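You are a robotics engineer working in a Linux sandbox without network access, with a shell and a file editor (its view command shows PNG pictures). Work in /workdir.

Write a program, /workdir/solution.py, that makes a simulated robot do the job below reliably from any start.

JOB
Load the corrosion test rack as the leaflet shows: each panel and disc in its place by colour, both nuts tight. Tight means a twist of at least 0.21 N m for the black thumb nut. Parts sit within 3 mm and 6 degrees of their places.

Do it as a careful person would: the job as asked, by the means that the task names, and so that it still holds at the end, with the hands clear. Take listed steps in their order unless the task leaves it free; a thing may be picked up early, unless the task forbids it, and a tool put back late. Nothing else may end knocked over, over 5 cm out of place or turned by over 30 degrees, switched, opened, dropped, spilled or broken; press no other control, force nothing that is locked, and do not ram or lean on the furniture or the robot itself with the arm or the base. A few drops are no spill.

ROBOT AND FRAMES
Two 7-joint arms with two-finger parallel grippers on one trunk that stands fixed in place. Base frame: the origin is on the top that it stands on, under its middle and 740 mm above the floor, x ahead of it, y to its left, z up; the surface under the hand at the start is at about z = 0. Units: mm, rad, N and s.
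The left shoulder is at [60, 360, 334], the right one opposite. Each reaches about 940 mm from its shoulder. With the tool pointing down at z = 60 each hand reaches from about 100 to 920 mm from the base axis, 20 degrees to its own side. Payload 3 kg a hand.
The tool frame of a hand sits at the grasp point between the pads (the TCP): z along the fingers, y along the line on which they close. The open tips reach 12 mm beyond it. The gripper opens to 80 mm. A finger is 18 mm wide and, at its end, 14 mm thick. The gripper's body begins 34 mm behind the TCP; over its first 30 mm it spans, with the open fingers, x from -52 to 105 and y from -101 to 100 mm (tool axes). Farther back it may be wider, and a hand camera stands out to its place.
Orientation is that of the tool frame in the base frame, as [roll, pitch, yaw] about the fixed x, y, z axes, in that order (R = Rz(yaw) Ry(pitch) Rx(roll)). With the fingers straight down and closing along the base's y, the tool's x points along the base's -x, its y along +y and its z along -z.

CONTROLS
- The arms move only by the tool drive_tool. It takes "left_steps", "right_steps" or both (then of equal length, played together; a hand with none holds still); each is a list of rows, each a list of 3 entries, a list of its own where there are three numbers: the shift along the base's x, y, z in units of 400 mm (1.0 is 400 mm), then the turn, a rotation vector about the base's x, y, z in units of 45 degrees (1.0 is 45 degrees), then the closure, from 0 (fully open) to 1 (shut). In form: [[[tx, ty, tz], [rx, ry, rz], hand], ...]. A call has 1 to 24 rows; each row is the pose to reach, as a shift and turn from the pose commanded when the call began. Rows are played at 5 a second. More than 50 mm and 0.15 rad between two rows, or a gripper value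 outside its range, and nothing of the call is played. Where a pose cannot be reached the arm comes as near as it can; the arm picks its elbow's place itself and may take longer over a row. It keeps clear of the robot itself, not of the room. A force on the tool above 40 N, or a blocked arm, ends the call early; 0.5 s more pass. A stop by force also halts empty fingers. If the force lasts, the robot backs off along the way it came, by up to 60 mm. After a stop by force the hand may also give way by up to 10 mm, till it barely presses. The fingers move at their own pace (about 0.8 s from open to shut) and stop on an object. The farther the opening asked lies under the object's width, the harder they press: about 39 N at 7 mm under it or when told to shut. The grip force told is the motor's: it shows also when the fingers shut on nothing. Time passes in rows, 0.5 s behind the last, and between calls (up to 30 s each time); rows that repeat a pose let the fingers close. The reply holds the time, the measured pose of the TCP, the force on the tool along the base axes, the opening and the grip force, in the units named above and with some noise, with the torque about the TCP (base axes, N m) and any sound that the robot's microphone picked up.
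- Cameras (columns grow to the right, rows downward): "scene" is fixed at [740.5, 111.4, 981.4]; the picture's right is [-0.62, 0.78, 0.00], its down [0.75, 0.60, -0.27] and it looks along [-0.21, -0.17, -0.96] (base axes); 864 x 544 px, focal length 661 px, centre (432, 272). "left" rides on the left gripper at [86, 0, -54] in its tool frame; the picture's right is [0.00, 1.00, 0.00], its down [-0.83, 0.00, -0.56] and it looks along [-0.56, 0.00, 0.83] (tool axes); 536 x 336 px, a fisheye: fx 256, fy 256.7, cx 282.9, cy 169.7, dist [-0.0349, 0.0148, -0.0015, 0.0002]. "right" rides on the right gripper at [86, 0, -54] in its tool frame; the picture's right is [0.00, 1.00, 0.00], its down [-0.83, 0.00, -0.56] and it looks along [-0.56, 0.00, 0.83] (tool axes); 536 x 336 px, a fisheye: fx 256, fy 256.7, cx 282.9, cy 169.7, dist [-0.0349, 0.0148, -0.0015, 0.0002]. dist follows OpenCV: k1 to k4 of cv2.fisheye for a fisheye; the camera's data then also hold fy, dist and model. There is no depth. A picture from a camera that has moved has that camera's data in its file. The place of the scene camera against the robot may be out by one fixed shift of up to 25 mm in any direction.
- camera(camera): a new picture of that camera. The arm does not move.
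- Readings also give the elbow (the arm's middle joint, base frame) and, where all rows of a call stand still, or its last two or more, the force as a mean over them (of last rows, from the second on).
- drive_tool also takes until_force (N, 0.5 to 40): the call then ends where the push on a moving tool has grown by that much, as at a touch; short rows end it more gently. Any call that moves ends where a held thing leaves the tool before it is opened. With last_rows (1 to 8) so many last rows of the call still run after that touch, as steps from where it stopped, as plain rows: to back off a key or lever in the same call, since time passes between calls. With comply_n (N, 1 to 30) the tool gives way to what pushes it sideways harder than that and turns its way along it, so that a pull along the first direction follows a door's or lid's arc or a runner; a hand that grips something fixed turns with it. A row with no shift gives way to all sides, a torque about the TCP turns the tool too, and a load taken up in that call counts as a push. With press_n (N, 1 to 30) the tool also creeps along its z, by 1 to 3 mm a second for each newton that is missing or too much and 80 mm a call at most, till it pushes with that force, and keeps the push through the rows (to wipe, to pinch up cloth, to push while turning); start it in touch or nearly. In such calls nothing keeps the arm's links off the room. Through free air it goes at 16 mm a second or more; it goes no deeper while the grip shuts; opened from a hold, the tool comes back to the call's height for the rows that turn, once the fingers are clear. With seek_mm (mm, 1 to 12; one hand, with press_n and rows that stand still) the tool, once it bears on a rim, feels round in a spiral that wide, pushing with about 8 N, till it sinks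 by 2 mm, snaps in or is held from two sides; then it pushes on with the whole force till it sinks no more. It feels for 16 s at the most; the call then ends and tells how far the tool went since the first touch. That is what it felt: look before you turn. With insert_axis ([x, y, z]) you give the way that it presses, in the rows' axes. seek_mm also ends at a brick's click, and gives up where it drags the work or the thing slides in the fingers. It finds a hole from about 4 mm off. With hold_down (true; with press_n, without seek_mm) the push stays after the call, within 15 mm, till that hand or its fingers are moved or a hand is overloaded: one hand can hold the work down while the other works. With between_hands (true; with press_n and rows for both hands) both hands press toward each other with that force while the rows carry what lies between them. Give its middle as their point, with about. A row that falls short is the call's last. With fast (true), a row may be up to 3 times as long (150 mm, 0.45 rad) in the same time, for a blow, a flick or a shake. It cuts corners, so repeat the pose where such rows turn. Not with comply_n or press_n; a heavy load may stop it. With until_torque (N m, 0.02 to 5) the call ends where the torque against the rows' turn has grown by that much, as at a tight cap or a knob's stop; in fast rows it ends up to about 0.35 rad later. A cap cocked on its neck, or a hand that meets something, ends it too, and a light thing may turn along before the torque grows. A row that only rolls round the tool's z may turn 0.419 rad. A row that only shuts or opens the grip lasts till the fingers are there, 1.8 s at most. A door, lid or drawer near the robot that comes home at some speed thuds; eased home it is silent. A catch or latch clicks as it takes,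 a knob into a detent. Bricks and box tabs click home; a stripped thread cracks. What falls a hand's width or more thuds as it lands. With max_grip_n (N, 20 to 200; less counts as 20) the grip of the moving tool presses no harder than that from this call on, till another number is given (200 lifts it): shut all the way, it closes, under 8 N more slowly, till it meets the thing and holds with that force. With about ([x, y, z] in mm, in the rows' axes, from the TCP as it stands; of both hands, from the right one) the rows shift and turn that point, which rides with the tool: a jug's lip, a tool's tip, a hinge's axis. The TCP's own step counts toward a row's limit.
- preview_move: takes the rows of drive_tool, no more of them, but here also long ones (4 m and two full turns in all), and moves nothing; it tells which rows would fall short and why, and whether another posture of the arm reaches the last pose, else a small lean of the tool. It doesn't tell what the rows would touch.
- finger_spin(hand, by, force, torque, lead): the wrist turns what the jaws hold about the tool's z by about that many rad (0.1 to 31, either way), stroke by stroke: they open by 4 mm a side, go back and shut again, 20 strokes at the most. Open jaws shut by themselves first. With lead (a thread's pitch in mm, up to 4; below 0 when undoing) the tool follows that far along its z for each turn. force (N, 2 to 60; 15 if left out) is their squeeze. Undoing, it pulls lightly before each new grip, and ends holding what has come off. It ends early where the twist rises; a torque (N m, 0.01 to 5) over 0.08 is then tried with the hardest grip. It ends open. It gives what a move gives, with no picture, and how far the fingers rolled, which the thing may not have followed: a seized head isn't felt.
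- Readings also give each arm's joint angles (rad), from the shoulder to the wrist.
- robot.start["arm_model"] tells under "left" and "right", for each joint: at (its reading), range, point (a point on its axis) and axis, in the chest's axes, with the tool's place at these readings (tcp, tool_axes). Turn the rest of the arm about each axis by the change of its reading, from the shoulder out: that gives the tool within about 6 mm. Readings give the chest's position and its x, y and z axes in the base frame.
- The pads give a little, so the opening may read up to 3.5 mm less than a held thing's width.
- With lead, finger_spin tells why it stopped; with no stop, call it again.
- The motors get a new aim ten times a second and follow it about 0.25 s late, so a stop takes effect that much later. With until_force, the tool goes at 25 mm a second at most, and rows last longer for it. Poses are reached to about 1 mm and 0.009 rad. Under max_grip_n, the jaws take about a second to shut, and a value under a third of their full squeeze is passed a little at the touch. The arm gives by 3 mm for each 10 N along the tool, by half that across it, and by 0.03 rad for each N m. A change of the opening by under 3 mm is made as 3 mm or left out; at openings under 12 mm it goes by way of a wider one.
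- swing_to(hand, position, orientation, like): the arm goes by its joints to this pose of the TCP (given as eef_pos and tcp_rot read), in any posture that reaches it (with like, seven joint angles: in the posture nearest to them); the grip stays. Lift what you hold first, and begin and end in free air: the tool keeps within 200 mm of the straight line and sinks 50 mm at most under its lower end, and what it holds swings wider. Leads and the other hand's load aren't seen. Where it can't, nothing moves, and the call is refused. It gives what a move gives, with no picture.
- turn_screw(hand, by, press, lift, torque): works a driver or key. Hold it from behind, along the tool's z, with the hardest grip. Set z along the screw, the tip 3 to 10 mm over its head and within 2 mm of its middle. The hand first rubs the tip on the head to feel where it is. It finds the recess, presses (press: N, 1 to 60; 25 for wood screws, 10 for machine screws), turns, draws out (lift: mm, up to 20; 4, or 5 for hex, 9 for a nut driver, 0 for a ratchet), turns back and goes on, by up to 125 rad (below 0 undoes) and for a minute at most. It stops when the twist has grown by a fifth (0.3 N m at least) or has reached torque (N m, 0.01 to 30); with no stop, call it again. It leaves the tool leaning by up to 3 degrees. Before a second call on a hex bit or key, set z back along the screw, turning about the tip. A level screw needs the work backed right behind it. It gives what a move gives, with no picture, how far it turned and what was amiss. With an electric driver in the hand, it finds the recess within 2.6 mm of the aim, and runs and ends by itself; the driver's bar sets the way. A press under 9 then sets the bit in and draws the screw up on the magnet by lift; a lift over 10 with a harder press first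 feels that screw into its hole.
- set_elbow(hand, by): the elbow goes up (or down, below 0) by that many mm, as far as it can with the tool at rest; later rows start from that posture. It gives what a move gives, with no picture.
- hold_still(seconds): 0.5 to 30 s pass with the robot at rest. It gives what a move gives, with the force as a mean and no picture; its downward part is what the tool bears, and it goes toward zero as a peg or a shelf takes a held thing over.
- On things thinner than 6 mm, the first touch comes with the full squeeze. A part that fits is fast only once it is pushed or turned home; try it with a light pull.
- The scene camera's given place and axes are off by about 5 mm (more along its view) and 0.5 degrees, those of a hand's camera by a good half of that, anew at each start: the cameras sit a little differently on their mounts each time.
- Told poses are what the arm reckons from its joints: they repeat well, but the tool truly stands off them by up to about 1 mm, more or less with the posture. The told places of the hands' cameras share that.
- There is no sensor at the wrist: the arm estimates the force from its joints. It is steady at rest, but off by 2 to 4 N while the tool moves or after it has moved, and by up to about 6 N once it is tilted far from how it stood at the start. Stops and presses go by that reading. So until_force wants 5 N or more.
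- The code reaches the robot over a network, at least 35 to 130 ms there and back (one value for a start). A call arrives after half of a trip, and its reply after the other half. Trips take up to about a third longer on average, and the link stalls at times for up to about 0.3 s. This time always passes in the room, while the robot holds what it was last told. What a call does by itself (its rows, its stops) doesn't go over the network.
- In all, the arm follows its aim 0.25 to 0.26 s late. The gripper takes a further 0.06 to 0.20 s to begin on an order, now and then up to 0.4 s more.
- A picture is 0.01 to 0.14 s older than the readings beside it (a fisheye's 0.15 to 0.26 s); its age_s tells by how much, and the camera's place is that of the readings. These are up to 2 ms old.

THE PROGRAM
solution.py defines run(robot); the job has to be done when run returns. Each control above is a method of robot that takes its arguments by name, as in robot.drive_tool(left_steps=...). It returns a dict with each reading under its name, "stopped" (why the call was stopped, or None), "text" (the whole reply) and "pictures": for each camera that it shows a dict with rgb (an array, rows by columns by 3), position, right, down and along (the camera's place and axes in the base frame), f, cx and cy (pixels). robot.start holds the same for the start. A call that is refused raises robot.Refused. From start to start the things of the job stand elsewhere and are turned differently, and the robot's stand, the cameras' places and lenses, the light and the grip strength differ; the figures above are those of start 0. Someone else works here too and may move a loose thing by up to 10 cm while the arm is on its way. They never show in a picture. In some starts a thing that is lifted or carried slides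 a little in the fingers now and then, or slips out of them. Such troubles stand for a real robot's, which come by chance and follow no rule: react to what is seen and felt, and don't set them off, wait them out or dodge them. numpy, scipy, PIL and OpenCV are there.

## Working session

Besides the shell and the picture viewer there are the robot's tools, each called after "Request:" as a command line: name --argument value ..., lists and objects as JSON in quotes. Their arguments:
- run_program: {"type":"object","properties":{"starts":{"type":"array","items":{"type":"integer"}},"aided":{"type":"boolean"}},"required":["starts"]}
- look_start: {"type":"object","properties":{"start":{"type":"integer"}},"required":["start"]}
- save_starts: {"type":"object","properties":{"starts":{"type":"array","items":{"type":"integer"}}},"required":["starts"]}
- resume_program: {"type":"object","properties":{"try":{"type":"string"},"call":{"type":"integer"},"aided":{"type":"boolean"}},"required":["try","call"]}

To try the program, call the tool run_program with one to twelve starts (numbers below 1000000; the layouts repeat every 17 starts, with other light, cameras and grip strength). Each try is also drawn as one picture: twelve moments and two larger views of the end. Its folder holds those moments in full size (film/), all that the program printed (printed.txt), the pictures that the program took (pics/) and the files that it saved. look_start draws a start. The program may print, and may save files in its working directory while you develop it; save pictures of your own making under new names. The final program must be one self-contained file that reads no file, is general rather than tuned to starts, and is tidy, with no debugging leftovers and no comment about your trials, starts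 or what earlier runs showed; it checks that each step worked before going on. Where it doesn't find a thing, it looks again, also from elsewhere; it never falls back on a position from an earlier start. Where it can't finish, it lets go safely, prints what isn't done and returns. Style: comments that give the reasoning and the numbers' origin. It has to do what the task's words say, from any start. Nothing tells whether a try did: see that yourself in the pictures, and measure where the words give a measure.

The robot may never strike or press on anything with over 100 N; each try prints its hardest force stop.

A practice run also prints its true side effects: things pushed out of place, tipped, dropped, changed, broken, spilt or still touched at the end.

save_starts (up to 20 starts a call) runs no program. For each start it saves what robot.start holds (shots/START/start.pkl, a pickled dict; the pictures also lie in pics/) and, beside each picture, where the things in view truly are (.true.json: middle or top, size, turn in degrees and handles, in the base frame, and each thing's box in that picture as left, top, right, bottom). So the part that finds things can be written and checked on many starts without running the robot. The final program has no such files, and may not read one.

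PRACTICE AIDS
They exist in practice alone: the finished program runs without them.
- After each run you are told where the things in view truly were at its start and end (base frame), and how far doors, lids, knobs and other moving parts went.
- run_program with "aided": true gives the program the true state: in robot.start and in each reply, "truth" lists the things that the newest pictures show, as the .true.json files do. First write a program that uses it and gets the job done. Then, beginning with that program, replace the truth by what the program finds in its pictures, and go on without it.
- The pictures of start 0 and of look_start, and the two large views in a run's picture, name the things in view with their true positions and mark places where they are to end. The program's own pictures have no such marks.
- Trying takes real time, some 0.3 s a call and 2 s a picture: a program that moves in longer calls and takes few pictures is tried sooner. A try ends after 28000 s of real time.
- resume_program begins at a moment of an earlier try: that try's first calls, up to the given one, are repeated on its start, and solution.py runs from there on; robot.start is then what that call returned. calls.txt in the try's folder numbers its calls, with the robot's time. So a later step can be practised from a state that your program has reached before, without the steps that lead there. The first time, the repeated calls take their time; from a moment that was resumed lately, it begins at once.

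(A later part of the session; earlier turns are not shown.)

Request:
run_program --starts '[87,88,90,92,93,97,98,101]'

```text
start 87: the program ran to its end; ended at 1255 s after 533 calls; force stops 0; side effects: none; picture: runs/023_start87/film.png
truly, at the start (base frame, mm): steel disc middle [573.0, -199.0, 20.0], turned 135.0 degrees; nylon spacer middle [736.0, -334.0, 8.0], turned 82.0 degrees; copper disc middle [567.0, -298.0, 20.0], turned 135.0 degrees; nylon spacer middle [586.0, -117.0, 16.0], turned -54.0 degrees; brass disc middle [474.0, -205.0, 20.0], turned 135.0 degrees; nylon spacer middle [742.0, -264.0, 8.0], turned -141.0 degrees; steel disc middle [620.0, -245.0, 20.0], turned 135.0 degrees; nylon spacer middle [721.0, -87.0, 16.0], turned -78.0 degrees; copper disc middle [527.0, -152.0, 20.0], turned 135.0 degrees; nylon spacer middle [654.0, -1.0, 16.0], turned -155.0 degrees; brass disc middle [520.0, -252.0, 20.0], turned 135.0 degrees; nylon spacer middle [736.0, -204.0, 8.0], turned 49.0 degrees; red scribed panel middle [131.0, 131.0, 48.0], turned 135.0 degrees; white scribed panel middle [244.0, 124.0, 48.0], turned 135.0 degrees; blue scribed panel middle [191.0, 71.0, 48.0], turned 135.0 degrees; green scribed panel middle [184.0, 184.0, 48.0], turned 135.0 degrees
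truly, at the end (base frame, mm): steel disc middle [483.0, -60.0, 40.0], turned -171.0 degrees; nylon spacer middle [424.0, -1.0, 51.0], turned 167.0 degrees; copper disc middle [483.0, -59.0, 82.0], turned -163.0 degrees; nylon spacer middle [424.0, -1.0, 93.0], turned -23.0 degrees; brass disc middle [424.0, -1.0, 82.0], turned 171.0 degrees; nylon spacer middle [483.0, -59.0, 72.0], turned -84.0 degrees; steel disc middle [424.0, -1.0, 61.0], turned -151.0 degrees; nylon spacer middle [482.0, -59.0, 51.0], turned -12.0 degrees; copper disc middle [424.0, -1.0, 40.0], turned 154.0 degrees; nylon spacer middle [483.0, -59.0, 93.0], turned -113.0 degrees; brass disc middle [483.0, -60.0, 61.0], turned -175.0 degrees; nylon spacer middle [424.0, 0.0, 72.0], turned 58.0 degrees; red scribed panel middle [421.0, -124.0, 69.0], turned 135.0 degrees; white scribed panel middle [376.0, -79.0, 69.0], turned 135.0 degrees; blue scribed panel middle [330.0, -34.0, 69.0], turned 135.0 degrees; green scribed panel middle [285.0, 11.0, 69.0], turned 135.0 degrees

start 88: the program ran to its end; ended at 1303 s after 557 calls; force stops 2, the hardest at 40 N; side effects: none; picture: runs/023_start88/film.png
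truly, at the start (base frame, mm): steel disc middle [465.0, -446.0, 20.0], turned 90.0 degrees; nylon spacer middle [548.0, -542.0, 16.0], turned 126.0 degrees; copper disc middle [390.0, -512.0, 20.0], turned 90.0 degrees; nylon spacer middle [608.0, -562.0, 8.0], turned -19.0 degrees; brass disc middle [390.0, -380.0, 20.0], turned 90.0 degrees; nylon spacer middle [461.0, -627.0, 8.0], turned -66.0 degrees; steel disc middle [465.0, -512.0, 20.0], turned 90.0 degrees; nylon spacer middle [625.0, -457.0, 16.0], turned -9.0 degrees; copper disc middle [465.0, -380.0, 20.0], turned 90.0 degrees; nylon spacer middle [580.0, -607.0, 8.0], turned 86.0 degrees; brass disc middle [390.0, -446.0, 20.0], turned 90.0 degrees; nylon spacer middle [515.0, -420.0, 16.0], turned 31.0 degrees; red scribed panel middle [385.0, 100.0, 48.0], turned 90.0 degrees; white scribed panel middle [460.0, 15.0, 48.0], turned 90.0 degrees; blue scribed panel middle [385.0, 15.0, 48.0], turned 90.0 degrees; green scribed panel middle [460.0, 100.0, 48.0], turned 90.0 degrees
truly, at the end (base frame, mm): steel disc middle [499.0, -285.0, 40.0], turned 162.0 degrees; nylon spacer middle [499.0, -285.0, 93.0], turned -159.0 degrees; copper disc middle [499.0, -203.0, 40.0], turned 170.0 degrees; nylon spacer middle [500.0, -202.0, 72.0], turned 172.0 degrees; brass disc middle [499.0, -202.0, 82.0], turned 109.0 degrees; nylon spacer middle [499.0, -203.0, 51.0], turned 8.0 degrees; steel disc middle [500.0, -202.0, 61.0], turned 165.0 degrees; copper disc middle [499.0, -285.0, 82.0], turned 122.0 degrees; brass disc middle [499.0, -286.0, 61.0], turned 161.0 degrees; nylon spacer middle [500.0, -203.0, 93.0], turned 112.0 degrees; red scribed panel middle [410.0, -287.0, 69.0], turned 90.0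 degrees; white scribed panel middle [410.0, -223.0, 69.0], turned 90.0 degrees; blue scribed panel middle [410.0, -159.0, 69.0], turned 90.0 degrees; green scribed panel middle [410.0, -94.0, 69.0], turned 90.0 degrees; collector tube middle [499.0, -105.0, 71.0], turned 43.0 degrees; fog funnel middle [500.0, -105.0, 124.0], turned -26.0 degrees
Trying again: the fingers met something above the white spacer.

start 90: the program ran to its end; ended at 1649 s after 700 calls; force stops 0; side effects: salt funnel on the floor; picture: runs/023_start90/film.png
truly, at the start (base frame, mm): steel disc middle [573.0, -199.0, 20.0], turned 135.0 degrees; nylon spacer middle [727.0, -109.0, 16.0], turned -85.0 degrees; copper disc middle [567.0, -298.0, 20.0], turned 135.0 degrees; nylon spacer middle [450.0, -263.0, 8.0], turned 101.0 degrees; brass disc middle [474.0, -205.0, 20.0], turned 135.0 degrees; nylon spacer middle [736.0, -232.0, 8.0], turned -8.0 degrees; steel disc middle [620.0, -245.0, 20.0], turned 135.0 degrees; nylon spacer middle [619.0, 30.0, 16.0], turned -102.0 degrees; copper disc middle [527.0, -152.0, 20.0], turned 135.0 degrees; nylon spacer middle [701.0, -369.0, 8.0], turned -158.0 degrees; brass disc middle [520.0, -252.0, 20.0], turned 135.0 degrees; nylon spacer middle [653.0, -113.0, 16.0], turned -129.0 degrees; red scribed panel middle [131.0, 131.0, 48.0], turned 135.0 degrees; white scribed panel middle [244.0, 124.0, 48.0], turned 135.0 degrees; blue scribed panel middle [191.0, 71.0, 48.0], turned 135.0 degrees; green scribed panel middle [184.0, 184.0, 48.0], turned 135.0 degrees
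truly, at the end (base frame, mm): steel disc middle [482.0, -57.0, 40.0], turned -176.0 degrees; nylon spacer middle [483.0, -57.0, 51.0], turned -53.0 degrees; copper disc middle [423.0, 0.0, 40.0], turned -169.0 degrees; nylon spacer middle [423.0, 1.0, 51.0], turned 112.0 degrees; brass disc middle [423.0, 0.0, 82.0], turned -176.0 degrees; nylon spacer middle [483.0, -57.0, 72.0], turned 64.0 degrees; steel disc middle [423.0, 1.0, 61.0], turned -152.0 degrees; nylon spacer middle [423.0, 1.0, 93.0], turned -159.0 degrees; copper disc middle [483.0, -57.0, 82.0], turned 126.0 degrees; nylon spacer middle [424.0, 0.0, 72.0], turned -61.0 degrees; brass disc middle [483.0, -57.0, 61.0], turned -159.0 degrees; nylon spacer middle [483.0, -57.0, 93.0], turned -63.0 degrees; red scribed panel middle [421.0, -122.0, 69.0], turned 136.0 degrees; white scribed panel middle [375.0, -78.0, 69.0], turned 136.0 degrees; blue scribed panel middle [330.0, -33.0, 69.0], turned 136.0 degrees; green scribed panel middle [284.0, 11.0, 69.0], turned 136.0 degrees
Trying again: the white spacer was no longer where it had been.
Trying again: the copper disc slipped out of the fingers.
Trying again: the brass disc slipped out of the fingers.
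Trying again: the orange funnel slipped out of the fingers.
Trying again: the orange funnel slipped out of the fingers.
Stopped: no orange funnel is to be found. Not done: funnel on the tube.

start 92: the program ran to its end; ended at 673 s after 328 calls; force stops 0; side effects: none; picture: runs/023_start92/film.png
truly, at the start (base frame, mm): steel disc middle [573.0, -199.0, 20.0], turned 135.0 degrees; nylon spacer middle [746.0, -73.0, 8.0], turned -136.0 degrees; copper disc middle [567.0, -298.0, 20.0], turned 135.0 degrees; nylon spacer middle [723.0, -217.0, 8.0], turned -169.0 degrees; brass disc middle [474.0, -205.0, 20.0], turned 135.0 degrees; nylon spacer middle [615.0, -324.0, 8.0], turned -21.0 degrees; steel disc middle [620.0, -245.0, 20.0], turned 135.0 degrees; nylon spacer middle [703.0, -57.0, 16.0], turned -24.0 degrees; copper disc middle [527.0, -152.0, 20.0], turned 135.0 degrees; nylon spacer middle [644.0, -101.0, 16.0], turned -81.0 degrees; brass disc middle [520.0, -252.0, 20.0], turned 135.0 degrees; nylon spacer middle [679.0, -3.0, 9.0], turned -35.0 degrees; red scribed panel middle [131.0, 131.0, 48.0], turned 135.0 degrees; white scribed panel middle [244.0, 124.0, 48.0], turned 135.0 degrees; blue scribed panel middle [191.0, 71.0, 48.0], turned 135.0 degrees; green scribed panel middle [184.0, 184.0, 48.0], turned 135.0 degrees
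truly, at the end (base frame, mm): steel disc middle [483.0, -61.0, 41.0], turned 178.0 degrees; nylon spacer middle [746.0, -73.0, 8.0], turned -136.0 degrees; copper disc middle [425.0, -2.0, 41.0], turned -168.0 degrees; nylon spacer middle [483.0, -61.0, 51.0], turned -108.0 degrees; brass disc middle [474.0, -205.0, 20.0], turned 135.0 degrees; nylon spacer middle [615.0, -324.0, 8.0], turned -21.0 degrees; steel disc middle [620.0, -245.0, 20.0], turned 135.0 degrees; nylon spacer middle [703.0, -56.0, 16.0], turned -24.0 degrees; copper disc middle [527.0, -152.0, 20.0], turned 135.0 degrees; nylon spacer middle [644.0, -101.0, 16.0], turned -81.0 degrees; brass disc middle [520.0, -252.0, 20.0], turned 135.0 degrees; nylon spacer middle [679.0, -3.0, 9.0], turned -35.0 degrees; red scribed panel middle [421.0, -124.0, 69.0], turned 135.0 degrees; white scribed panel middle [376.0, -79.0, 69.0], turned 135.0 degrees; blue scribed panel middle [331.0, -35.0, 69.0], turned 135.0 degrees; green scribed panel middle [286.0, 11.0, 69.0], turned 135.0 degrees
Trying again: the white spacer was no longer where it had been.
Trying again: the fingers met something above the white spacer.
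Trying again: the fingers met something above the white spacer.
Stopped: the white spacer lies where no hand can take it. Not done: white spacer on stud 2, brass disc on stud 1, steel disc on stud 2, white spacer on stud 1, white spacer on stud 2, copper disc on stud 1, brass disc on stud 2, white spacer on stud 1, white spacer on stud 2, black nut on stud 1, black nut on stud 2, tube in the socket, funnel on the tube.

start 93: the program ran to its end; ended at 1839 s after 816 calls; force stops 0; side effects: none; picture: runs/023_start93/film.png
truly, at the start (base frame, mm): steel disc middle [573.0, -199.0, 20.0], turned 135.0 degrees; nylon spacer middle [739.0, -290.0, 8.0], turned -59.0 degrees; copper disc middle [567.0, -298.0, 20.0], turned 135.0 degrees; nylon spacer middle [567.0, -372.0, 8.0], turned -128.0 degrees; brass disc middle [474.0, -205.0, 20.0], turned 135.0 degrees; nylon spacer middle [649.0, -286.0, 8.0], turned 144.0 degrees; steel disc middle [620.0, -245.0, 20.0], turned 135.0 degrees; nylon spacer middle [735.0, -103.0, 16.0], turned 57.0 degrees; copper disc middle [527.0, -152.0, 20.0], turned 135.0 degrees; nylon spacer middle [598.0, -87.0, 16.0], turned 108.0 degrees; brass disc middle [520.0, -252.0, 20.0], turned 135.0 degrees; nylon spacer middle [669.0, 5.0, 8.0], turned 17.0 degrees; red scribed panel middle [131.0, 131.0, 48.0], turned 135.0 degrees; white scribed panel middle [244.0, 124.0, 48.0], turned 135.0 degrees; blue scribed panel middle [191.0, 71.0, 48.0], turned 135.0 degrees; green scribed panel middle [184.0, 184.0, 48.0], turned 135.0 degrees
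truly, at the end (base frame, mm): steel disc middle [478.0, -62.0, 40.0], turned 176.0 degrees; nylon spacer middle [477.0, -61.0, 72.0], turned -19.0 degrees; copper disc middle [420.0, -3.0, 40.0], turned -179.0 degrees; nylon spacer middle [419.0, -3.0, 51.0], turned -75.0 degrees; brass disc middle [420.0, -2.0, 82.0], turned 169.0 degrees; nylon spacer middle [419.0, -3.0, 72.0], turned -34.0 degrees; steel disc middle [419.0, -2.0, 61.0], turned -160.0 degrees; nylon spacer middle [478.0, -62.0, 51.0], turned 132.0 degrees; copper disc middle [478.0, -62.0, 82.0], turned 125.0 degrees; nylon spacer middle [420.0, -2.0, 93.0], turned -166.0 degrees; brass disc middle [478.0, -62.0, 61.0], turned 169.0 degrees; nylon spacer middle [478.0, -62.0, 93.0], turned 13.0 degrees; red scribed panel middle [415.0, -126.0, 69.0], turned 135.0 degrees; white scribed panel middle [370.0, -80.0, 69.0], turned 135.0 degrees; blue scribed panel middle [325.0, -34.0, 69.0], turned 135.0 degrees; green scribed panel middle [280.0, 11.0, 69.0], turned 135.0 degrees
Stopped: a nut doesn't get tight. Not done: black nut on stud 2, tube in the socket, funnel on the tube.

start 97: the program ran to its end; ended at 1781 s after 1139 calls; force stops 1, the hardest at 40 N; side effects: none; picture: runs/023_start97/film.png
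truly, at the start (base frame, mm): steel disc middle [573.0, -199.0, 20.0], turned 135.0 degrees; nylon spacer middle [573.0, -364.0, 8.0], turned 169.0 degrees; copper disc middle [567.0, -298.0, 20.0], turned 135.0 degrees; nylon spacer middle [816.0, -154.0, 8.0], turned -87.0 degrees; brass disc middle [474.0, -205.0, 20.0], turned 135.0 degrees; nylon spacer middle [680.0, -115.0, 16.0], turned 65.0 degrees; steel disc middle [620.0, -245.0, 20.0], turned 135.0 degrees; nylon spacer middle [714.0, -308.0, 8.0], turned 72.0 degrees; copper disc middle [527.0, -152.0, 20.0], turned 135.0 degrees; nylon spacer middle [704.0, -73.0, 16.0], turned -132.0 degrees; brass disc middle [520.0, -252.0, 20.0], turned 135.0 degrees; nylon spacer middle [758.0, -181.0, 8.0], turned -71.0 degrees; red scribed panel middle [131.0, 131.0, 48.0], turned 135.0 degrees; white scribed panel middle [244.0, 124.0, 48.0], turned 135.0 degrees; blue scribed panel middle [191.0, 71.0, 48.0], turned 135.0 degrees; green scribed panel middle [184.0, 184.0, 48.0], turned 135.0 degrees
truly, at the end (base frame, mm): steel disc middle [482.0, -59.0, 40.0], turned 175.0 degrees; nylon spacer middle [424.0, 0.0, 72.0], turned -158.0 degrees; copper disc middle [423.0, -1.0, 40.0], turned -168.0 degrees; nylon spacer middle [423.0, -1.0, 51.0], turned -37.0 degrees; brass disc middle [423.0, 0.0, 82.0], turned -178.0 degrees; nylon spacer middle [424.0, 0.0, 93.0], turned 136.0 degrees; steel disc middle [423.0, 0.0, 61.0], turned -148.0 degrees; nylon spacer middle [482.0, -58.0, 72.0], turned 142.0 degrees; copper disc middle [483.0, -58.0, 82.0], turned 144.0 degrees; nylon spacer middle [483.0, -58.0, 51.0], turned -57.0 degrees; brass disc middle [482.0, -59.0, 61.0], turned -175.0 degrees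; nylon spacer middle [482.0, -59.0, 93.0], turned -81.0 degrees; red scribed panel middle [421.0, -123.0, 69.0], turned 135.0 degrees; white scribed panel middle [375.0, -78.0, 69.0], turned 135.0 degrees; blue scribed panel middle [329.0, -33.0, 69.0], turned 135.0 degrees; green scribed panel middle [284.0, 11.0, 69.0], turned 135.0 degrees
Trying again: the fingers met something above the black nut.
Trying again: the orange funnel was no longer where it had been.
Stopped: the funnel on the tube failed time and again. Not done: funnel on the tube.

start 98: the program ran to its end; ended at 1622 s after 719 calls; force stops 1, the hardest at 40 N; side effects: none; picture: runs/023_start98/film.png
truly, at the start (base frame, mm): steel disc middle [465.0, -246.0, 20.0], turned 90.0 degrees; nylon spacer middle [356.0, -130.0, 16.0], turned 93.0 degrees; copper disc middle [390.0, -312.0, 20.0], turned 90.0 degrees; nylon spacer middle [447.0, -452.0, 8.0], turned 76.0 degrees; brass disc middle [390.0, -180.0, 20.0], turned 90.0 degrees; nylon spacer middle [569.0, -159.0, 16.0], turned 92.0 degrees; steel disc middle [465.0, -312.0, 20.0], turned 90.0 degrees; nylon spacer middle [545.0, -408.0, 8.0], turned 34.0 degrees; copper disc middle [465.0, -180.0, 20.0], turned 90.0 degrees; nylon spacer middle [648.0, -189.0, 16.0], turned 159.0 degrees; brass disc middle [390.0, -246.0, 20.0], turned 90.0 degrees; nylon spacer middle [553.0, -276.0, 16.0], turned 50.0 degrees; red scribed panel middle [385.0, 300.0, 48.0], turned 90.0 degrees; white scribed panel middle [460.0, 215.0, 48.0], turned 90.0 degrees; blue scribed panel middle [385.0, 215.0, 48.0], turned 90.0 degrees; green scribed panel middle [460.0, 300.0, 48.0], turned 90.0 degrees
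truly, at the end (base frame, mm): steel disc middle [497.0, -4.0, 62.0], turned 163.0 degrees; nylon spacer middle [497.0, -3.0, 93.0], turned 50.0 degrees; copper disc middle [497.0, -3.0, 41.0], turned 179.0 degrees; brass disc middle [495.0, -86.0, 61.0], turned 100.0 degrees; nylon spacer middle [496.0, -87.0, 93.0], turned 103.0 degrees; steel disc middle [495.0, -87.0, 40.0], turned 148.0 degrees; nylon spacer middle [497.0, -3.0, 51.0], turned 134.0 degrees; copper disc middle [496.0, -86.0, 82.0], turned 109.0 degrees; brass disc middle [497.0, -3.0, 83.0], turned 148.0 degrees; nylon spacer middle [497.0, -3.0, 72.0], turned 140.0 degrees; red scribed panel middle [406.0, -86.0, 69.0], turned 89.0 degrees; white scribed panel middle [407.0, -22.0, 69.0], turned 89.0 degrees; blue scribed panel middle [409.0, 42.0, 69.0], turned 89.0 degrees; green scribed panel middle [410.0, 106.0, 69.0], turned 89.0 degrees; collector tube middle [669.0, 432.0, 15.0], turned 179.0 degrees; fog funnel middle [633.0, 204.0, 46.0], turned -43.0 degrees
Stopped: a nut doesn't get tight. Not done: black nut on stud 1, black nut on stud 2, tube in the socket, funnel on the tube.

start 101: the program ran to its end; ended at 1173 s after 670 calls; force stops 0; side effects: none; picture: runs/023_start101/film.png
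truly, at the start (base frame, mm): steel disc middle [609.0, -234.0, 20.0], turned 135.0 degrees; nylon spacer middle [654.0, -148.0, 16.0], turned -14.0 degrees; copper disc middle [602.0, -334.0, 20.0], turned 135.0 degrees; nylon spacer middle [412.0, -241.0, 9.0], turned -51.0 degrees; brass disc middle [509.0, -240.0, 20.0], turned 135.0 degrees; nylon spacer middle [693.0, -65.0, 16.0], turned 123.0 degrees; steel disc middle [655.0, -281.0, 20.0], turned 135.0 degrees; nylon spacer middle [713.0, -154.0, 16.0], turned 137.0 degrees; copper disc middle [562.0, -187.0, 20.0], turned 135.0 degrees; nylon spacer middle [625.0, -40.0, 16.0], turned 22.0 degrees; brass disc middle [556.0, -287.0, 20.0], turned 135.0 degrees; nylon spacer middle [787.0, -319.0, 8.0], turned -92.0 degrees; red scribed panel middle [166.0, 95.0, 48.0], turned 135.0 degrees; white scribed panel middle [279.0, 88.0, 48.0], turned 135.0 degrees; blue scribed panel middle [226.0, 35.0, 48.0], turned 135.0 degrees; green scribed panel middle [219.0, 148.0, 48.0], turned 135.0 degrees
truly, at the end (base frame, mm): steel disc middle [519.0, -96.0, 41.0], turned -175.0 degrees; nylon spacer middle [460.0, -38.0, 72.0], turned 68.0 degrees; copper disc middle [461.0, -37.0, 41.0], turned -180.0 degrees; nylon spacer middle [461.0, -37.0, 93.0], turned -146.0 degrees; brass disc middle [519.0, -96.0, 62.0], turned 162.0 degrees; nylon spacer middle [519.0, -96.0, 72.0], turned -169.0 degrees; steel disc middle [460.0, -37.0, 62.0], turned -158.0 degrees; nylon spacer middle [461.0, -37.0, 51.0], turned -165.0 degrees; copper disc middle [519.0, -96.0, 83.0], turned 129.0 degrees; nylon spacer middle [519.0, -97.0, 93.0], turned 51.0 degrees; brass disc middle [461.0, -38.0, 83.0], turned -145.0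 degrees; nylon spacer middle [519.0, -96.0, 51.0], turned 2.0 degrees; red scribed panel middle [457.0, -160.0, 69.0], turned 135.0 degrees; white scribed panel middle [412.0, -115.0, 69.0], turned 135.0 degrees; blue scribed panel middle [366.0, -70.0, 69.0], turned 135.0 degrees; green scribed panel middle [322.0, -25.0, 69.0], turned 135.0 degrees
Trying again: the steel disc slipped out of the fingers.
Trying again: the copper disc slipped out of the fingers.
Trying again: the black nut was no longer where it had been.
Trying again: the black nut was no longer where it had been.
Trying again: the black nut was no longer where it had been.
Trying again: the black nut was no longer where it had been.
Trying again: the black nut was no longer where it had been.
Trying again: the black nut was no longer where it had been.
Trying again: the black nut was no longer where it had been.
Trying again: the black nut was no longer where it had been.
Trying again: the black nut was no longer where it had been.
Trying again: the black nut was no longer where it had been.
Trying again: the black nut was no longer where it had been.
Trying again: the black nut was no longer where it had been.
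Stopped: the black nut on stud 1 failed time and again. Not done: black nut on stud 1, black nut on stud 2, tube in the socket, funnel on the tube.
```

```bash
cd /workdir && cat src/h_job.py
```

```text
# ---------------------------------------------------------------- the job

# Out to the side and above the leaflet, where a hand is in the way of neither the other one nor its view.
PARKS = {"right": (380, -520, 330), "left": (380, 600, 330)}
# The force reading is off by up to 4 N in motion, and the loose rack slides from about 30 N on.
TOUCH, PUSH = 9, 8
# The jaws open this much beyond a part's width to let go of it.
RELEASE = 8
# The task asks for 0.21 N m. A measurement is good to 0.1 N m, so this much has to show, twice.
NUT_TWIST = 0.33


class Mishap(Exception):
    """A step went wrong in a way that a new attempt may mend. A part that went astray is near place."""

    def __init__(self, text, place=None):
        super().__init__(text)
        self.place = place


class Hopeless(Exception):
    """The job can't be finished."""


class Job:
    def __init__(self, robot):
        self.robot = robot
        self.arms = [Arm(robot, side) for side in PARKS]
        mat = find_mat([View(picture) for picture in robot.start["pictures"].values()])
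        self.bench = Bench(mat, [arm.shoulder for arm in self.arms])
        self.todo, self.done = list(leaflet_steps()), []
        self.parked = set()
        self.shunned = []   # tool poses at which a hand met something unseen
        self.denied = []    # places of the wrist to which the robot has found no way since the last move

    # ---- getting about

    def other(self, arm):
        return self.arms[arm is self.arms[0]]

    def arms_for(self, place):
        """The arm that holds something; else both, first the one that has the place nearer to mid reach."""
        return ([arm for arm in self.arms if arm.held is not None]
                or sorted(self.arms, key=lambda arm: abs(np.linalg.norm((place - arm.shoulder)[:2]) - 420)))

    def route(self, arm, goal, *then):
        """Poses that take a hand to goal over all that stands on the table, if it can go on through then; or None."""
        wrist = apply(goal, WRIST)
        if (any(np.linalg.norm(twist_to(goal, bad) * [1, 1, 1, 40, 40, 40]) < 20 for bad in self.shunned)
                or sum(who is arm and np.linalg.norm(wrist - place) < 20 for who, place in self.denied) > 3):
            return None
        if self.other(arm).held is None:
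            self.park(self.other(arm))
        self.unwind(arm)
        for height in (self.bench.top() + 15, 290):
            path = arm.course(goal, height)
            if all(distance(self.bench.walls, apply(pose, arm.bulk)).min() > 8 for pose in path[1:-1]):
                if arm.reaches([*path, *then]):
                    return path
                self.denied.append((arm, wrist))
                break
        return None

    def unwind(self, arm):
        """Bring a twisted arm back into its plain posture, high over the table: it may sink by 50 mm in that."""
        if arm.wound:
            arm.move(raised(arm.aim, max(0, self.bench.top() + 90 - arm.lowest(arm.aim))))
            out = unit(self.bench.within(arm.aim[:3, 3], 0, (50, -400), (200, 400)) - arm.shoulder)
            place = np.r_[arm.shoulder[:2] + 500 * unit(out[:2]), 380]
            arm.swing(tool(place, arm.bearing(place) + arm.mid_roll))
            self.parked.discard(arm)
            self.check_grip(arm)

    def follow(self, arm, *poses, **options):
        self.parked.discard(arm)
        self.denied = []
        stopped = arm.move(*poses, **options)
        self.check_grip(arm)
        if stopped:
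            self.shunned.append(poses[-1])
            raise Mishap(f"the {arm.side} hand was stopped on its way")

    def travel(self, arm, path):
        self.follow(arm, *path)
        arm.tuck()

    def park(self, arm):
        if arm not in self.parked:
            self.unwind(arm)
            place = self.bench.within(PARKS[arm.side], 190, (-np.inf, FENCES[0]), (np.inf, FENCES[1]))
            arm.move(*arm.course(tool(place), 290))
            arm.tuck()
            self.parked.add(arm)

    # ---- looking

    def look(self, arm):
        view = arm.look()
        view.bench = self.bench
        return view

    def view_of(self, arm, target, span, yaw, lean, unlike=()):
        """A picture of target from span mm away, with the tool about at that yaw and lean; None out of reach.

        It is taken from another side than the views in unlike.
        """
        space = Space(self.bench)
        changes = sorted(itertools.product(range(-180, 180, 15), (0, -10, -20, 12, 24), (0, 80)),
                         key=lambda change: np.abs(change) @ [1 / 30, 1 / 10, 1 / 40])
        for more_yaw, more_lean, more_span in changes:
            pose = tool((0, 0, 0), yaw + more_yaw, lean + more_lean)
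            camera = pose @ arm.camera
            pose = shift(*(target - camera[:3, 3] - (span + more_span) * camera[:3, 2])) @ pose
            too_low = max(0, self.bench.top() + 15 - arm.lowest(pose))
            pose = shift(*(camera[:3, 2] * too_low / camera[2, 2])) @ pose
            new = all(angle((pose @ arm.camera)[:3, 3] - target, view.eye - target) > 25 for view in unlike)
            path = new and arm.room(pose) > 0.15 and space.body_clear(pose, 25) and self.route(arm, pose)
            if path:
                self.travel(arm, path)
                return self.look(arm)
        return None

    def views_round(self, target, span, yaws=None, lean=5):
        """Pictures of target from two sides, by the better arm that can take them."""
        views = []
        for arm in self.arms_for(target):
            for yaw in yaws or [arm.bearing(target) + arm.mid_roll + roll for roll in (-55, 55)]:
                view = self.view_of(arm, target, span, yaw, lean, views)
                if not view:
                    break
                views.append(view)
                if len(views) > 1:
                    return views
        return views

    def sweep(self, arm, yaw, lean):
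        """Pictures of the arm's half of the table, from its end to the middle."""
        side, mat = np.sign(arm.shoulder[1]), self.bench.mat.pose
        views = [self.view_of(arm, apply(mat, (20, side * v, 0)), 380, heading(mat[:3, 0]) + yaw, lean)
                 for v in (430, 250, 70)]
        return [view for view in views if view]

    def survey(self):
        """Look over the table, calibrate both hand cameras on the rack, and list the parts."""
        bench, views = self.bench, []
        for arm in self.arms:
            # The panels on the left would be edge-on from straight above, so that half is seen aslant.
            seen = self.sweep(arm, *((0, 24) if arm.side == "right" else (180, 12)))
            if not views:
                self.locate_rack(seen[-1:])
            side = np.sign(arm.shoulder[1])
            middle = arm.bearing(bench.rack.place) + arm.mid_roll
            close = [self.view_of(arm, bench.rack.place + 40 * Z, 200, middle + side * roll, lean)
                     for roll, lean in ((70, 20), (-20, -10), (-110, 10))]
            close = [view for view in close if view]
            arm.mount, rack = calibrate(bench.rack, close)
            if agreement(rack, close) < RACK_SURE:
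                self.locate_rack(close)
                arm.mount, rack = calibrate(bench.rack, close)
            bench.rack = rack.at(levelled(rack.pose))
            arm.cast = bench.cast(seen + close)
            for view in seen + close:
                view.pose, view.cast = view.told @ arm.mount, arm.cast
            views += seen + close
        bench.lay_out(find_flat(bench.mat, views, 36, 3)[0].pose)
        self.take_stock(views)
        for yaw in (90, -90):
            if self.missing():
                views += [view for arm in self.arms for view in self.sweep(arm, yaw, 10)]
                self.take_stock(views)

    def locate_rack(self, views=()):
        """Find the rack, which may have been moved by 100 mm; in more pictures if these don't show it."""
        bench = self.bench
        rack, seen = find_flat(bench.rack, views, 130, 9, bench.loose)
        if seen < RACK_SURE:
            rack, seen = find_flat(bench.rack, self.views_round(bench.rack.place, 330), 150, 45, bench.loose)
        if seen < RACK_SEEN:
            raise Hopeless("the rack isn't found")
        bench.rack = rack

    def track_rack(self, views, *hiding):
        """Follow the rack, which slides by some millimetres as parts go in; tells whether the views show it."""
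        others = [*hiding, *self.bench.parts()]
        rack = slide(self.bench.rack, views, grid(7, 1), others)[0]
        rack = fit(rack, views, prior(np.eye(4), (5, 5, 0.7), (0.15, 0.15, 2)), others)
        if agreement(rack, views, others) < RACK_SEEN:
            return False
        self.bench.rack = rack.at(levelled(rack.pose))
        return True

    def missing(self):
        """How many parts of each kind and colour are still needed, but neither listed nor held."""
        needed = Counter((seat.part.kind, seat.part.colour) for seat in self.todo)
        held = [arm.held for arm in self.arms if arm.held is not None]
        return needed - Counter((part.kind, part.colour) for part in self.bench.loose + held)

    def take_stock(self, views, *area):
        """List the missing parts that the views show: coloured and large ones first, which no other resembles."""
        bench, missing = self.bench, self.missing()
        for kind, colour in sorted(missing, key=lambda key: (key[1] not in HUES, -key[0].half)):
            if kind is SPACER and not any(holder.name == "white cup" for holder in bench.holders):
                bench.holders += [cup for cup, like in find_parts(CUP, "white", 1, views, bench)[:1] if like > SURE]
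            count = missing[kind, colour]
            for part, like in find_parts(kind, colour, count, views, bench, *area)[:count + 2]:
                if self.missing()[kind, colour]:
                    # Only close pictures tell which way up a part is, and how it lies after a fall.
                    plain = kind.reversible and part.tilt < 5 and like > SURE and not area
                    part = part if plain else self.inspect(part)
                    if part:
                        bench.add(part)

    def inspect(self, part):
        """The part as close pictures from two sides show it; None if they don't."""
        if part.kind is TUBE and 45 < part.tilt < 135:
            # A low look at each end tells which of them is open.
            views = self.views_round(part.place, 170, [heading(part.axis) + yaw for yaw in (15, 165)], lean=-18)
        else:
            views = self.views_round(part.place, 170)
        found = find_parts(part.kind, part.colour, 1, views, self.bench, part.place, 1.5 * part.kind.reach)
        if not found or found[0][1] < SEEN:
            return None
        part = found[0][0]
        return part.at(part.pose @ turn(Y, 180)) if part.kind is TUBE and gaping(part, views) < 0 else part

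    def search(self, place):
        """Look for the missing parts as far round a place as they are moved, or mostly roll."""
        place = self.bench.within(np.r_[place[:2], MAT_TOP], 60)
        self.take_stock(self.views_round(place, 340), place, 230)

    # ---- picking up

    def choose(self, seat):
        """A loose part for the seat: one that stands upright if there is any."""
        wanted = seat.part.kind, seat.part.colour
        for yaw in (None, 0, 120, -120):
            if yaw is not None:
                self.take_stock([view for arm in self.arms for view in self.sweep(arm, yaw, 15)])
            parts = [part for part in self.bench.loose if (part.kind, part.colour) == wanted]
            if parts:
                return min(parts, key=lambda part: part.tilt > 20)
        raise Hopeless(f"no {seat.part.name} is to be found")

    def plans(self, part, seat):
        """(arm, grasp, steepest): first the grasps in which the part can go straight to its seat.

        Then those from which it can be set down more upright, and at last those that just get it
        out of a tight place; steepest is the tilt which it is then to stay under. A panel can't be
        stood up on the mat, so it is passed to the other hand instead.
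        """
        space, spots = Space(self.bench, part), free_spots(self.bench, part.place, part)
        options = grasps(self.arms_for(part.place), part)

        def onward(arm, grasp, steepest):
            held, grip = grasp.held, grasp.grip
            if steepest is None:
                return self.seatings(arm, held, grip.width, seat, space)
            if part.kind is PANEL:
                return self.passings(arm, held, space)
            return self.set_downs(arm, held, grip.width, spots, steepest, space)

        for steepest, margin in itertools.product((None, part.tilt - 10, part.tilt + 25), (4, 1.5)):
            dead_ends = set()
            for arm, grasp in options:
                way_on = arm, tuple(np.round(grasp.held.axis, 1)), grasp.grip
                fitting = grasp.grip is part.kind.grips[0] and angle(grasp.held.axis, -Z) < part.kind.askew
                if way_on in dead_ends or steepest is None and not fitting:
                    continue
                grasp = space.admit(grasp, margin)
                if grasp and min(arm.room(grasp.pose), arm.room(raised(grasp.pose, 130))) > 0.1:
                    if next(onward(arm, grasp, steepest), None):
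                        yield arm, grasp, steepest
                    else:
                        dead_ends.add(way_on)

    def seatings(self, arm, held, width, seat, space):
        """The tool poses with the held part in its seat, each with that in which it is about to enter."""
        goal = self.bench.rack.pose @ seat.part.pose
        for pose in placings(arm, held, goal, self.bench.rack.place):
            entering, over = (goal @ seat.entry(depth) @ inv(goal) @ pose for depth in (7, -10))
            if (space.lowest(pose, goal[:3, 2], seat, width + RELEASE) is not None and space.body_clear(entering, 4)
                    and min(arm.room(pose), arm.room(raised(over, 20))) > 0.1):
                yield pose, over

    def set_downs(self, arm, held, width, spots, steepest, space):
        for spot in spots:
            for pose, rest in settings(arm, held, spot, steepest):
                if (space.body_clear(pose, 4) and space.fingers_clear(raised(pose, 0.5), width + RELEASE, 3)
                        and rest.distance(space.points).min() > 8
                        and min(arm.room(pose), arm.room(raised(pose, 130))) > 0.1):
                    yield pose, rest

    def passings(self, arm, held, space):
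        taker = self.other(arm)
        for pose, grasp in meetings(arm, taker, held):
            if all(hand.room(at @ shift(z=-back)) > 0.15 and space.body_clear(at @ shift(z=-back), 15)
                   for hand, at in ((arm, pose), (taker, grasp.pose)) for back in (0, 70)):
                yield pose, grasp

    def recognise(self, part, views, listed):
< truncated lines 304-348 >
...e the part; if not, they open again."""
        arm.jaws(0, max_grip_n=grasp.part.kind.squeeze)
        # The pads give by up to 3.5 mm, and shut on nothing the jaws read 0.
        if not max(grasp.grip.width - 4.5, 1.5) < arm.gap < grasp.grip.width + 1.3:
            arm.jaws(grasp.opening)
            return False
        # The jaws draw the part to their middle; along the pads it stays as it was met.
        missed = inv(arm.pose) @ grasp.pose
        missed[1, 3] = 0
        arm.held, arm.width = Part(grasp.part.kind, grasp.part.colour, missed @ grasp.held.pose), arm.gap
        return True

    def check_grip(self, arm):
        if arm.held is not None and arm.gap < max(arm.width - 3, arm.width / 2):
            name, arm.held = arm.held.name, None
            arm.jaws(30)
            raise Mishap(f"the {name} slipped out of the fingers", arm.pose[:3, 3])

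    def let_go(self, arm, axis, by=45):
        arm.held = None
        arm.jaws(arm.width + RELEASE)
        arm.drive([arm.aim] * 2)
        arm.move(shift(*(by * axis)) @ arm.aim, pace=15)

    def set_down(self, arm, steepest=181):
        """Put the held part on a free spot of the mat, and see how it has come to rest."""
        space, spots = Space(self.bench), free_spots(self.bench, arm.pose[:3, 3])
        for pose, rest in itertools.islice(self.set_downs(arm, arm.held, arm.width, spots, steepest, space), 40):
            path = self.route(arm, raised(pose, 20), pose)
            if path:
                break
        else:
            raise Hopeless(f"there is no place to put the {arm.held.name} down")
        self.travel(arm, path)
        arm.move(raised(pose, -2), pace=4, until_force=6)
        self.check_grip(arm)
        # A panel that topples lies on the lower finger, which has to be drawn out lengthwise.
        self.let_go(arm, -arm.pose[:3, 2] if rest.kind is PANEL else Z)
        part = self.inspect(rest)
        if part is None:
            raise Mishap(f"the {rest.name} didn't stay where it was put", rest.place)
        self.bench.add(part)

    def hand_over(self, giver):
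        """Pass the held part to the other hand, which takes it as it is to be fitted; returns that arm."""
        taker = self.other(giver)
        for pose, grasp in itertools.islice(self.passings(giver, giver.held, Space(self.bench)), 12):
            path = self.route(giver, pose)
            if path:
                self.travel(giver, path)
                path = self.route(taker, grasp.pose @ shift(z=-70), grasp.pose)
                if path:
                    break
        else:
            raise Mishap(f"the hands can't pass the {giver.held.name}")
        taker.opening = grasp.opening
        self.travel(taker, path)
        taken = not taker.move(grasp.pose, pace=8, until_force=TOUCH) and self.pinch(taker, grasp)
        if not taken:
            taker.move(path[-1])
            raise Mishap(f"the other hand missed the {giver.held.name}")
        self.let_go(giver, -giver.pose[:3, 2], 70)
        return taker

    # ---- fitting

    def sight(self, arm):
        """One picture for how the part lies in the fingers and where the rack is; tells whether that was seen."""
        view = self.look(arm)
        held = arm.held.at(arm.pose @ arm.held.pose)
        # Between flat pads it can slide along them and turn about the line on which they close.
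        # Of that a panel, which is edge-on, shows only how far it has sunk.
        free = 0 if held.kind is PANEL else 1
        slips = [x * arm.pose[:3, 0] + z * arm.pose[:3, 2] for x in range(-6 * free, 6 * free + 1) for z in range(-4, 10)]
        tries = [slide(held.at(arm.pose @ turn(Y, degrees) @ arm.held.pose), [view], np.array(slips))
                 for degrees in range(-24 * free, 24 * free + 1, 4)]
        known = prior(arm.pose, (0.1 + 2 * free, 0.5, 1 + free), (1, 0.1 + 4 * free, 1))
        tries = [fit(start, [view], known) for start in (held, max(tries, key=score)[0])]
        stayed, slid = (agreement(part, [view]) for part in tries)
        held = tries[int(slid > stayed + 0.04)]
        arm.held = held.at(inv(arm.pose) @ held.pose)

        return self.track_rack([view], held)

    def insert(self, arm, seat):
        """Bring the held part over its seat, lower it in, and leave the hand there."""
        for attempt in range(4):
            for pose, over in self.seatings(arm, arm.held, arm.width, seat, Space(self.bench)):
                near = np.linalg.norm(twist_to(arm.aim, over) * [1, 1, 1, 60, 60, 60]) < 40 and not arm.wound
                path = [over] if near else self.route(arm, over)
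                if path:
                    break
            else:
                raise Mishap(f"the hand can't bring the {seat.name}")
            self.travel(arm, path)
            if not self.sight(arm):
                self.locate_rack()
            elif self.lower(arm, seat, pose, attempt):
                return
        raise Mishap(f"the {seat.name} won't go in")

    def lower(self, arm, seat, planned, attempt):
        """Feel the held part into its seat, and tell whether it went in; if not, the hand backs out."""
        goal = self.bench.rack.pose @ seat.part.pose
        axis, is_panel = goal[:3, 2], seat.part.kind is PANEL
        home = min((goal @ turn(Z, degrees) @ inv(arm.held.pose) for degrees in range(0, 360, 180 if is_panel else 1)),
                   key=lambda pose: np.linalg.norm(twist_to(planned, pose)[3:]))
        height = Space(self.bench).lowest(home, axis, seat, arm.width + RELEASE)
        if height is None:
            return False

        def at(entry):
            return goal @ entry @ inv(goal) @ home

        def sunk():
            return seat.way - (arm.pose[:3, 3] - home[:3, 3]) @ axis

        def feel(entry, pace, force=TOUCH):
            stopped = arm.move(at(entry), pace=pace, until_force=force)
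            self.check_grip(arm)
            return stopped

        end = shift(z=height or -1.5)
        if is_panel:
            # The slot is 1.1 mm wider than the panel is thick. Rubbing round for it would turn the
            # panel between the pads, so the corner hops across till it goes down unhindered.
            for aside in map(shift, (0, 0.8, -0.8, 1.6, -1.6, 2.4, -2.4)):
                self.follow(arm, at(aside @ seat.entry(-5)), pace=10)
                if not feel(aside @ seat.entry(7), 2.5) or (at(seat.entry(4)) - arm.pose)[:3, 3] @ axis > 0:
                    # Along to the slot's end and a little beyond, upright against it, and back to the middle.
                    for inset, degrees in ((-2 - attempt, 14), (-2 - attempt, 0), (0, 0)):
                        feel(aside @ seat.entry(7, inset, degrees), 3, 2 * TOUCH)
                    feel(aside @ end, 4)
                    break
        else:
            self.follow(arm, at(seat.entry(-3)), pace=10)
            feel(end, 5)
            if sunk() < seat.least:
                arm.drive([arm.aim] * 3, press_n=PUSH, seek_mm=4 + attempt, insert_axis=(-axis).tolist())
                self.check_grip(arm)
        if sunk() < seat.least:
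            self.follow(arm, shift(*((max(sunk(), 0) + 10) * axis)) @ arm.aim, pace=10)
            return False
        return True

    def tighten(self, arm):
        """Run the nut down its stud, and go on until it is measured to be tight."""
        arm.held = None
        arm.jaws(arm.width + RELEASE)
        arm.move(tool(arm.aim[:3, 3], heading(-arm.aim[:3, 0])))
        for _ in range(10):
            # It goes down by about 1.5 mm a turn, and a call lasts for some three turns.
            arm.note(self.robot.finger_spin(hand=arm.side, by=31, lead=1.5, force=15, torque=NUT_TWIST))
            arm.aim = arm.pose
            twists = []
            while arm.reply["stopped"] or 0 < len(twists) < 3 or len(twists) < 9 and max(twists, default=0) > 0.15:
                twists.append(self.wrench(arm))
                if sum(twist > NUT_TWIST for twist in twists) > 1:
                    return
        raise Hopeless("a nut doesn't get tight")

    def wrench(self, arm):
        """Twist the nut on by 10 degrees with the hardest grip; returns the torque that it withstood.

        The reading is off by up to 0.1 N m after each move, but stays so while only the jaws open.
        The pads slip on the ribs at about 0.5 N m, so this can't overdo it.
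        """
        start = arm.aim
        arm.jaws(0)
        arm.drive([nudge(start, np.r_[0, 0, 0, 0, 0, -np.radians(degrees)]) for degrees in (2, 4, 6, 8, 10, 10)])
        loaded = arm.torque
        arm.jaws(arm.width + RELEASE + 4)
        arm.drive([arm.aim] * 2)
        twist = loaded - arm.torque
        arm.move(start)
        return twist

    def standing(self, seat, views):
        """The seat's part as the views show it, there or stuck higher up; its likeness, and whether it is home."""
        self.track_rack(views, seat.part.at(self.bench.rack.pose @ seat.part.pose))
        part = seat.part.at(self.bench.rack.pose @ seat.settled.pose)
        others = [thing for thing in self.bench.things() if not np.allclose(thing.pose, part.pose)]
        tries = [slide(part, views, shifts, others)[0]
                 for shifts in (grid(1, 1), np.arange(0, seat.way + 5)[:, None] * part.axis)]
        tries = [fit(start, views, prior(np.eye(4), (1, 1, 1.5), (2, 2, 2)), others) for start in tries]
        low, high = (likeness(seen, views, others) for seen in tries)
        seen, like = (tries[1], high) if high > low + 0.1 else (tries[0], low)
        # The task allows 3 mm and 6 degrees; the pictures err by a millimetre or so.
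        return seen, like, (seen.place - part.place) @ part.axis < 3.5 and angle(seen.axis, part.axis) < 6

    def check_seat(self, arm, seat):
        """See that the part has stayed where it was let go, and has sunk all the way."""
        place = apply(self.bench.rack.pose, seat.part.place)
        views = [] if seat.part.kind is PANEL else [self.look(arm)]
        seen, like, home = self.standing(seat, views)
        if like < SEEN or not home:
            seen, like, home = self.standing(seat, views + self.views_round(place, 170))
        # It was felt to go in, so a poor likeness alone doesn't prove it gone.
        if like > LIKELY and home:
            return
        if seat.part.kind is NUT and like > LIKELY:
            raise Hopeless(f"the {seat.name} is tight before it is down")
        if like > SEEN:
            self.bench.add(seen)
        raise Mishap(f"the {seat.name} isn't home", place)

    # ---- the steps

    def recover(self, mishap, seat):
        """Empty the hands and find what went astray; tells whether it has fallen home by itself."""
        for arm in self.arms:
            if arm.held is not None:
                self.set_down(arm)
        if mishap.place is not None and self.missing():
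            place = apply(self.bench.rack.pose, seat.part.place)
            if seat is self.todo[0] and np.linalg.norm((place - mishap.place)[:2]) < 40:
                seen, like, home = self.standing(seat, self.views_round(place, 170))
                if like > SEEN:
                    if home and seat.part.kind is not NUT:
                        return True
                    self.bench.add(seen)
            if self.missing():
                self.search(mishap.place)
        return False

    def persist(self, step, seat):
        """Try a step again and again until it tells that it is done."""
        mishap = None
        for _ in range(12):
            try:
                if mishap and self.recover(mishap, seat):
                    return
                mishap = None
                if step(seat):
                    return
            except Mishap as new:
                print(f"Trying again: {new}.")
                mishap = new if new.place is not None or not mishap else mishap
        raise Hopeless(f"the {seat.name} failed time and again")

    def make_room(self, seat):
        """Move one part out of the way that the panels would shut in; tells whether none is left."""
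        bench = self.bench
        panels = [later.settled for later in self.todo if later.part.kind is PANEL]
        for part in bench.loose:
            if not part.held_up and bench.rack.distance(part.place, 130) < 130:
                own = next(later for later in self.todo if later.part.kind is part.kind)
                bench.fitted = panels
                shut_in = next(self.plans(part, own), None) is None
                bench.fitted = []
                if shut_in and next(self.plans(part, own), None):
                    self.set_down(self.pick(part, own)[0])
                    return False
        return True

    def fill(self, seat):
        """Fit a part in the seat, or only stand it up first; tells whether it is fitted."""
        arm, steepest = self.pick(self.choose(seat), seat)
        if steepest is not None:
            if seat.part.kind is not PANEL:
                self.set_down(arm, steepest)
                return False
            arm = self.hand_over(arm)
        self.insert(arm, seat)
        if seat.part.kind is NUT:
            self.tighten(arm)
        self.let_go(arm, (self.bench.rack.pose @ seat.part.pose)[:3, 2])
        self.check_seat(arm, seat)
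        return True

    def review(self):
        """Put back on the list what later work has unseated; the nuts hold all that is on the studs."""
        views = self.views_round(self.bench.rack.place + 70 * Z, 250)
        for seat in list(self.done):
            if seat.part.kind in (PANEL, TUBE, FUNNEL):
                _, like, home = self.standing(seat, views)
                if like < LIKELY or like > SEEN and not home:
                    self.bench.fitted.remove(seat.settled)
                    self.done.remove(seat)
                    self.todo.append(seat)

    def work_off(self):
        while self.todo:
            self.persist(self.fill, self.todo[0])
            self.done.append(self.todo.pop(0))
            self.bench.fitted.append(self.done[-1].settled)

    def run(self):
        self.survey()
        self.persist(self.make_room, self.todo[0])
        self.work_off()
        self.review()
        self.work_off()

    def leave(self):
        """Let go of what is still held, on the mat or else just over the nearest top, and take the hands away."""
        for arm in self.arms:
            if arm.held is not None:
                with suppress(Mishap, Hopeless):
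                    self.set_down(arm)
            if arm.held is not None:
                arm.move(raised(arm.aim, -arm.aim[2, 3]), pace=5, until_force=TOUCH)
                self.let_go(arm, Z)
        for arm in self.arms:
            self.park(arm)


def run(robot):
    job = Job(robot)
    try:
        job.run()
    except (Hopeless, Mishap, robot.Refused) as trouble:
        print(f"Stopped: {trouble}. Not done: {', '.join(seat.name for seat in job.todo) or 'the last look'}.")
    job.leave()
```

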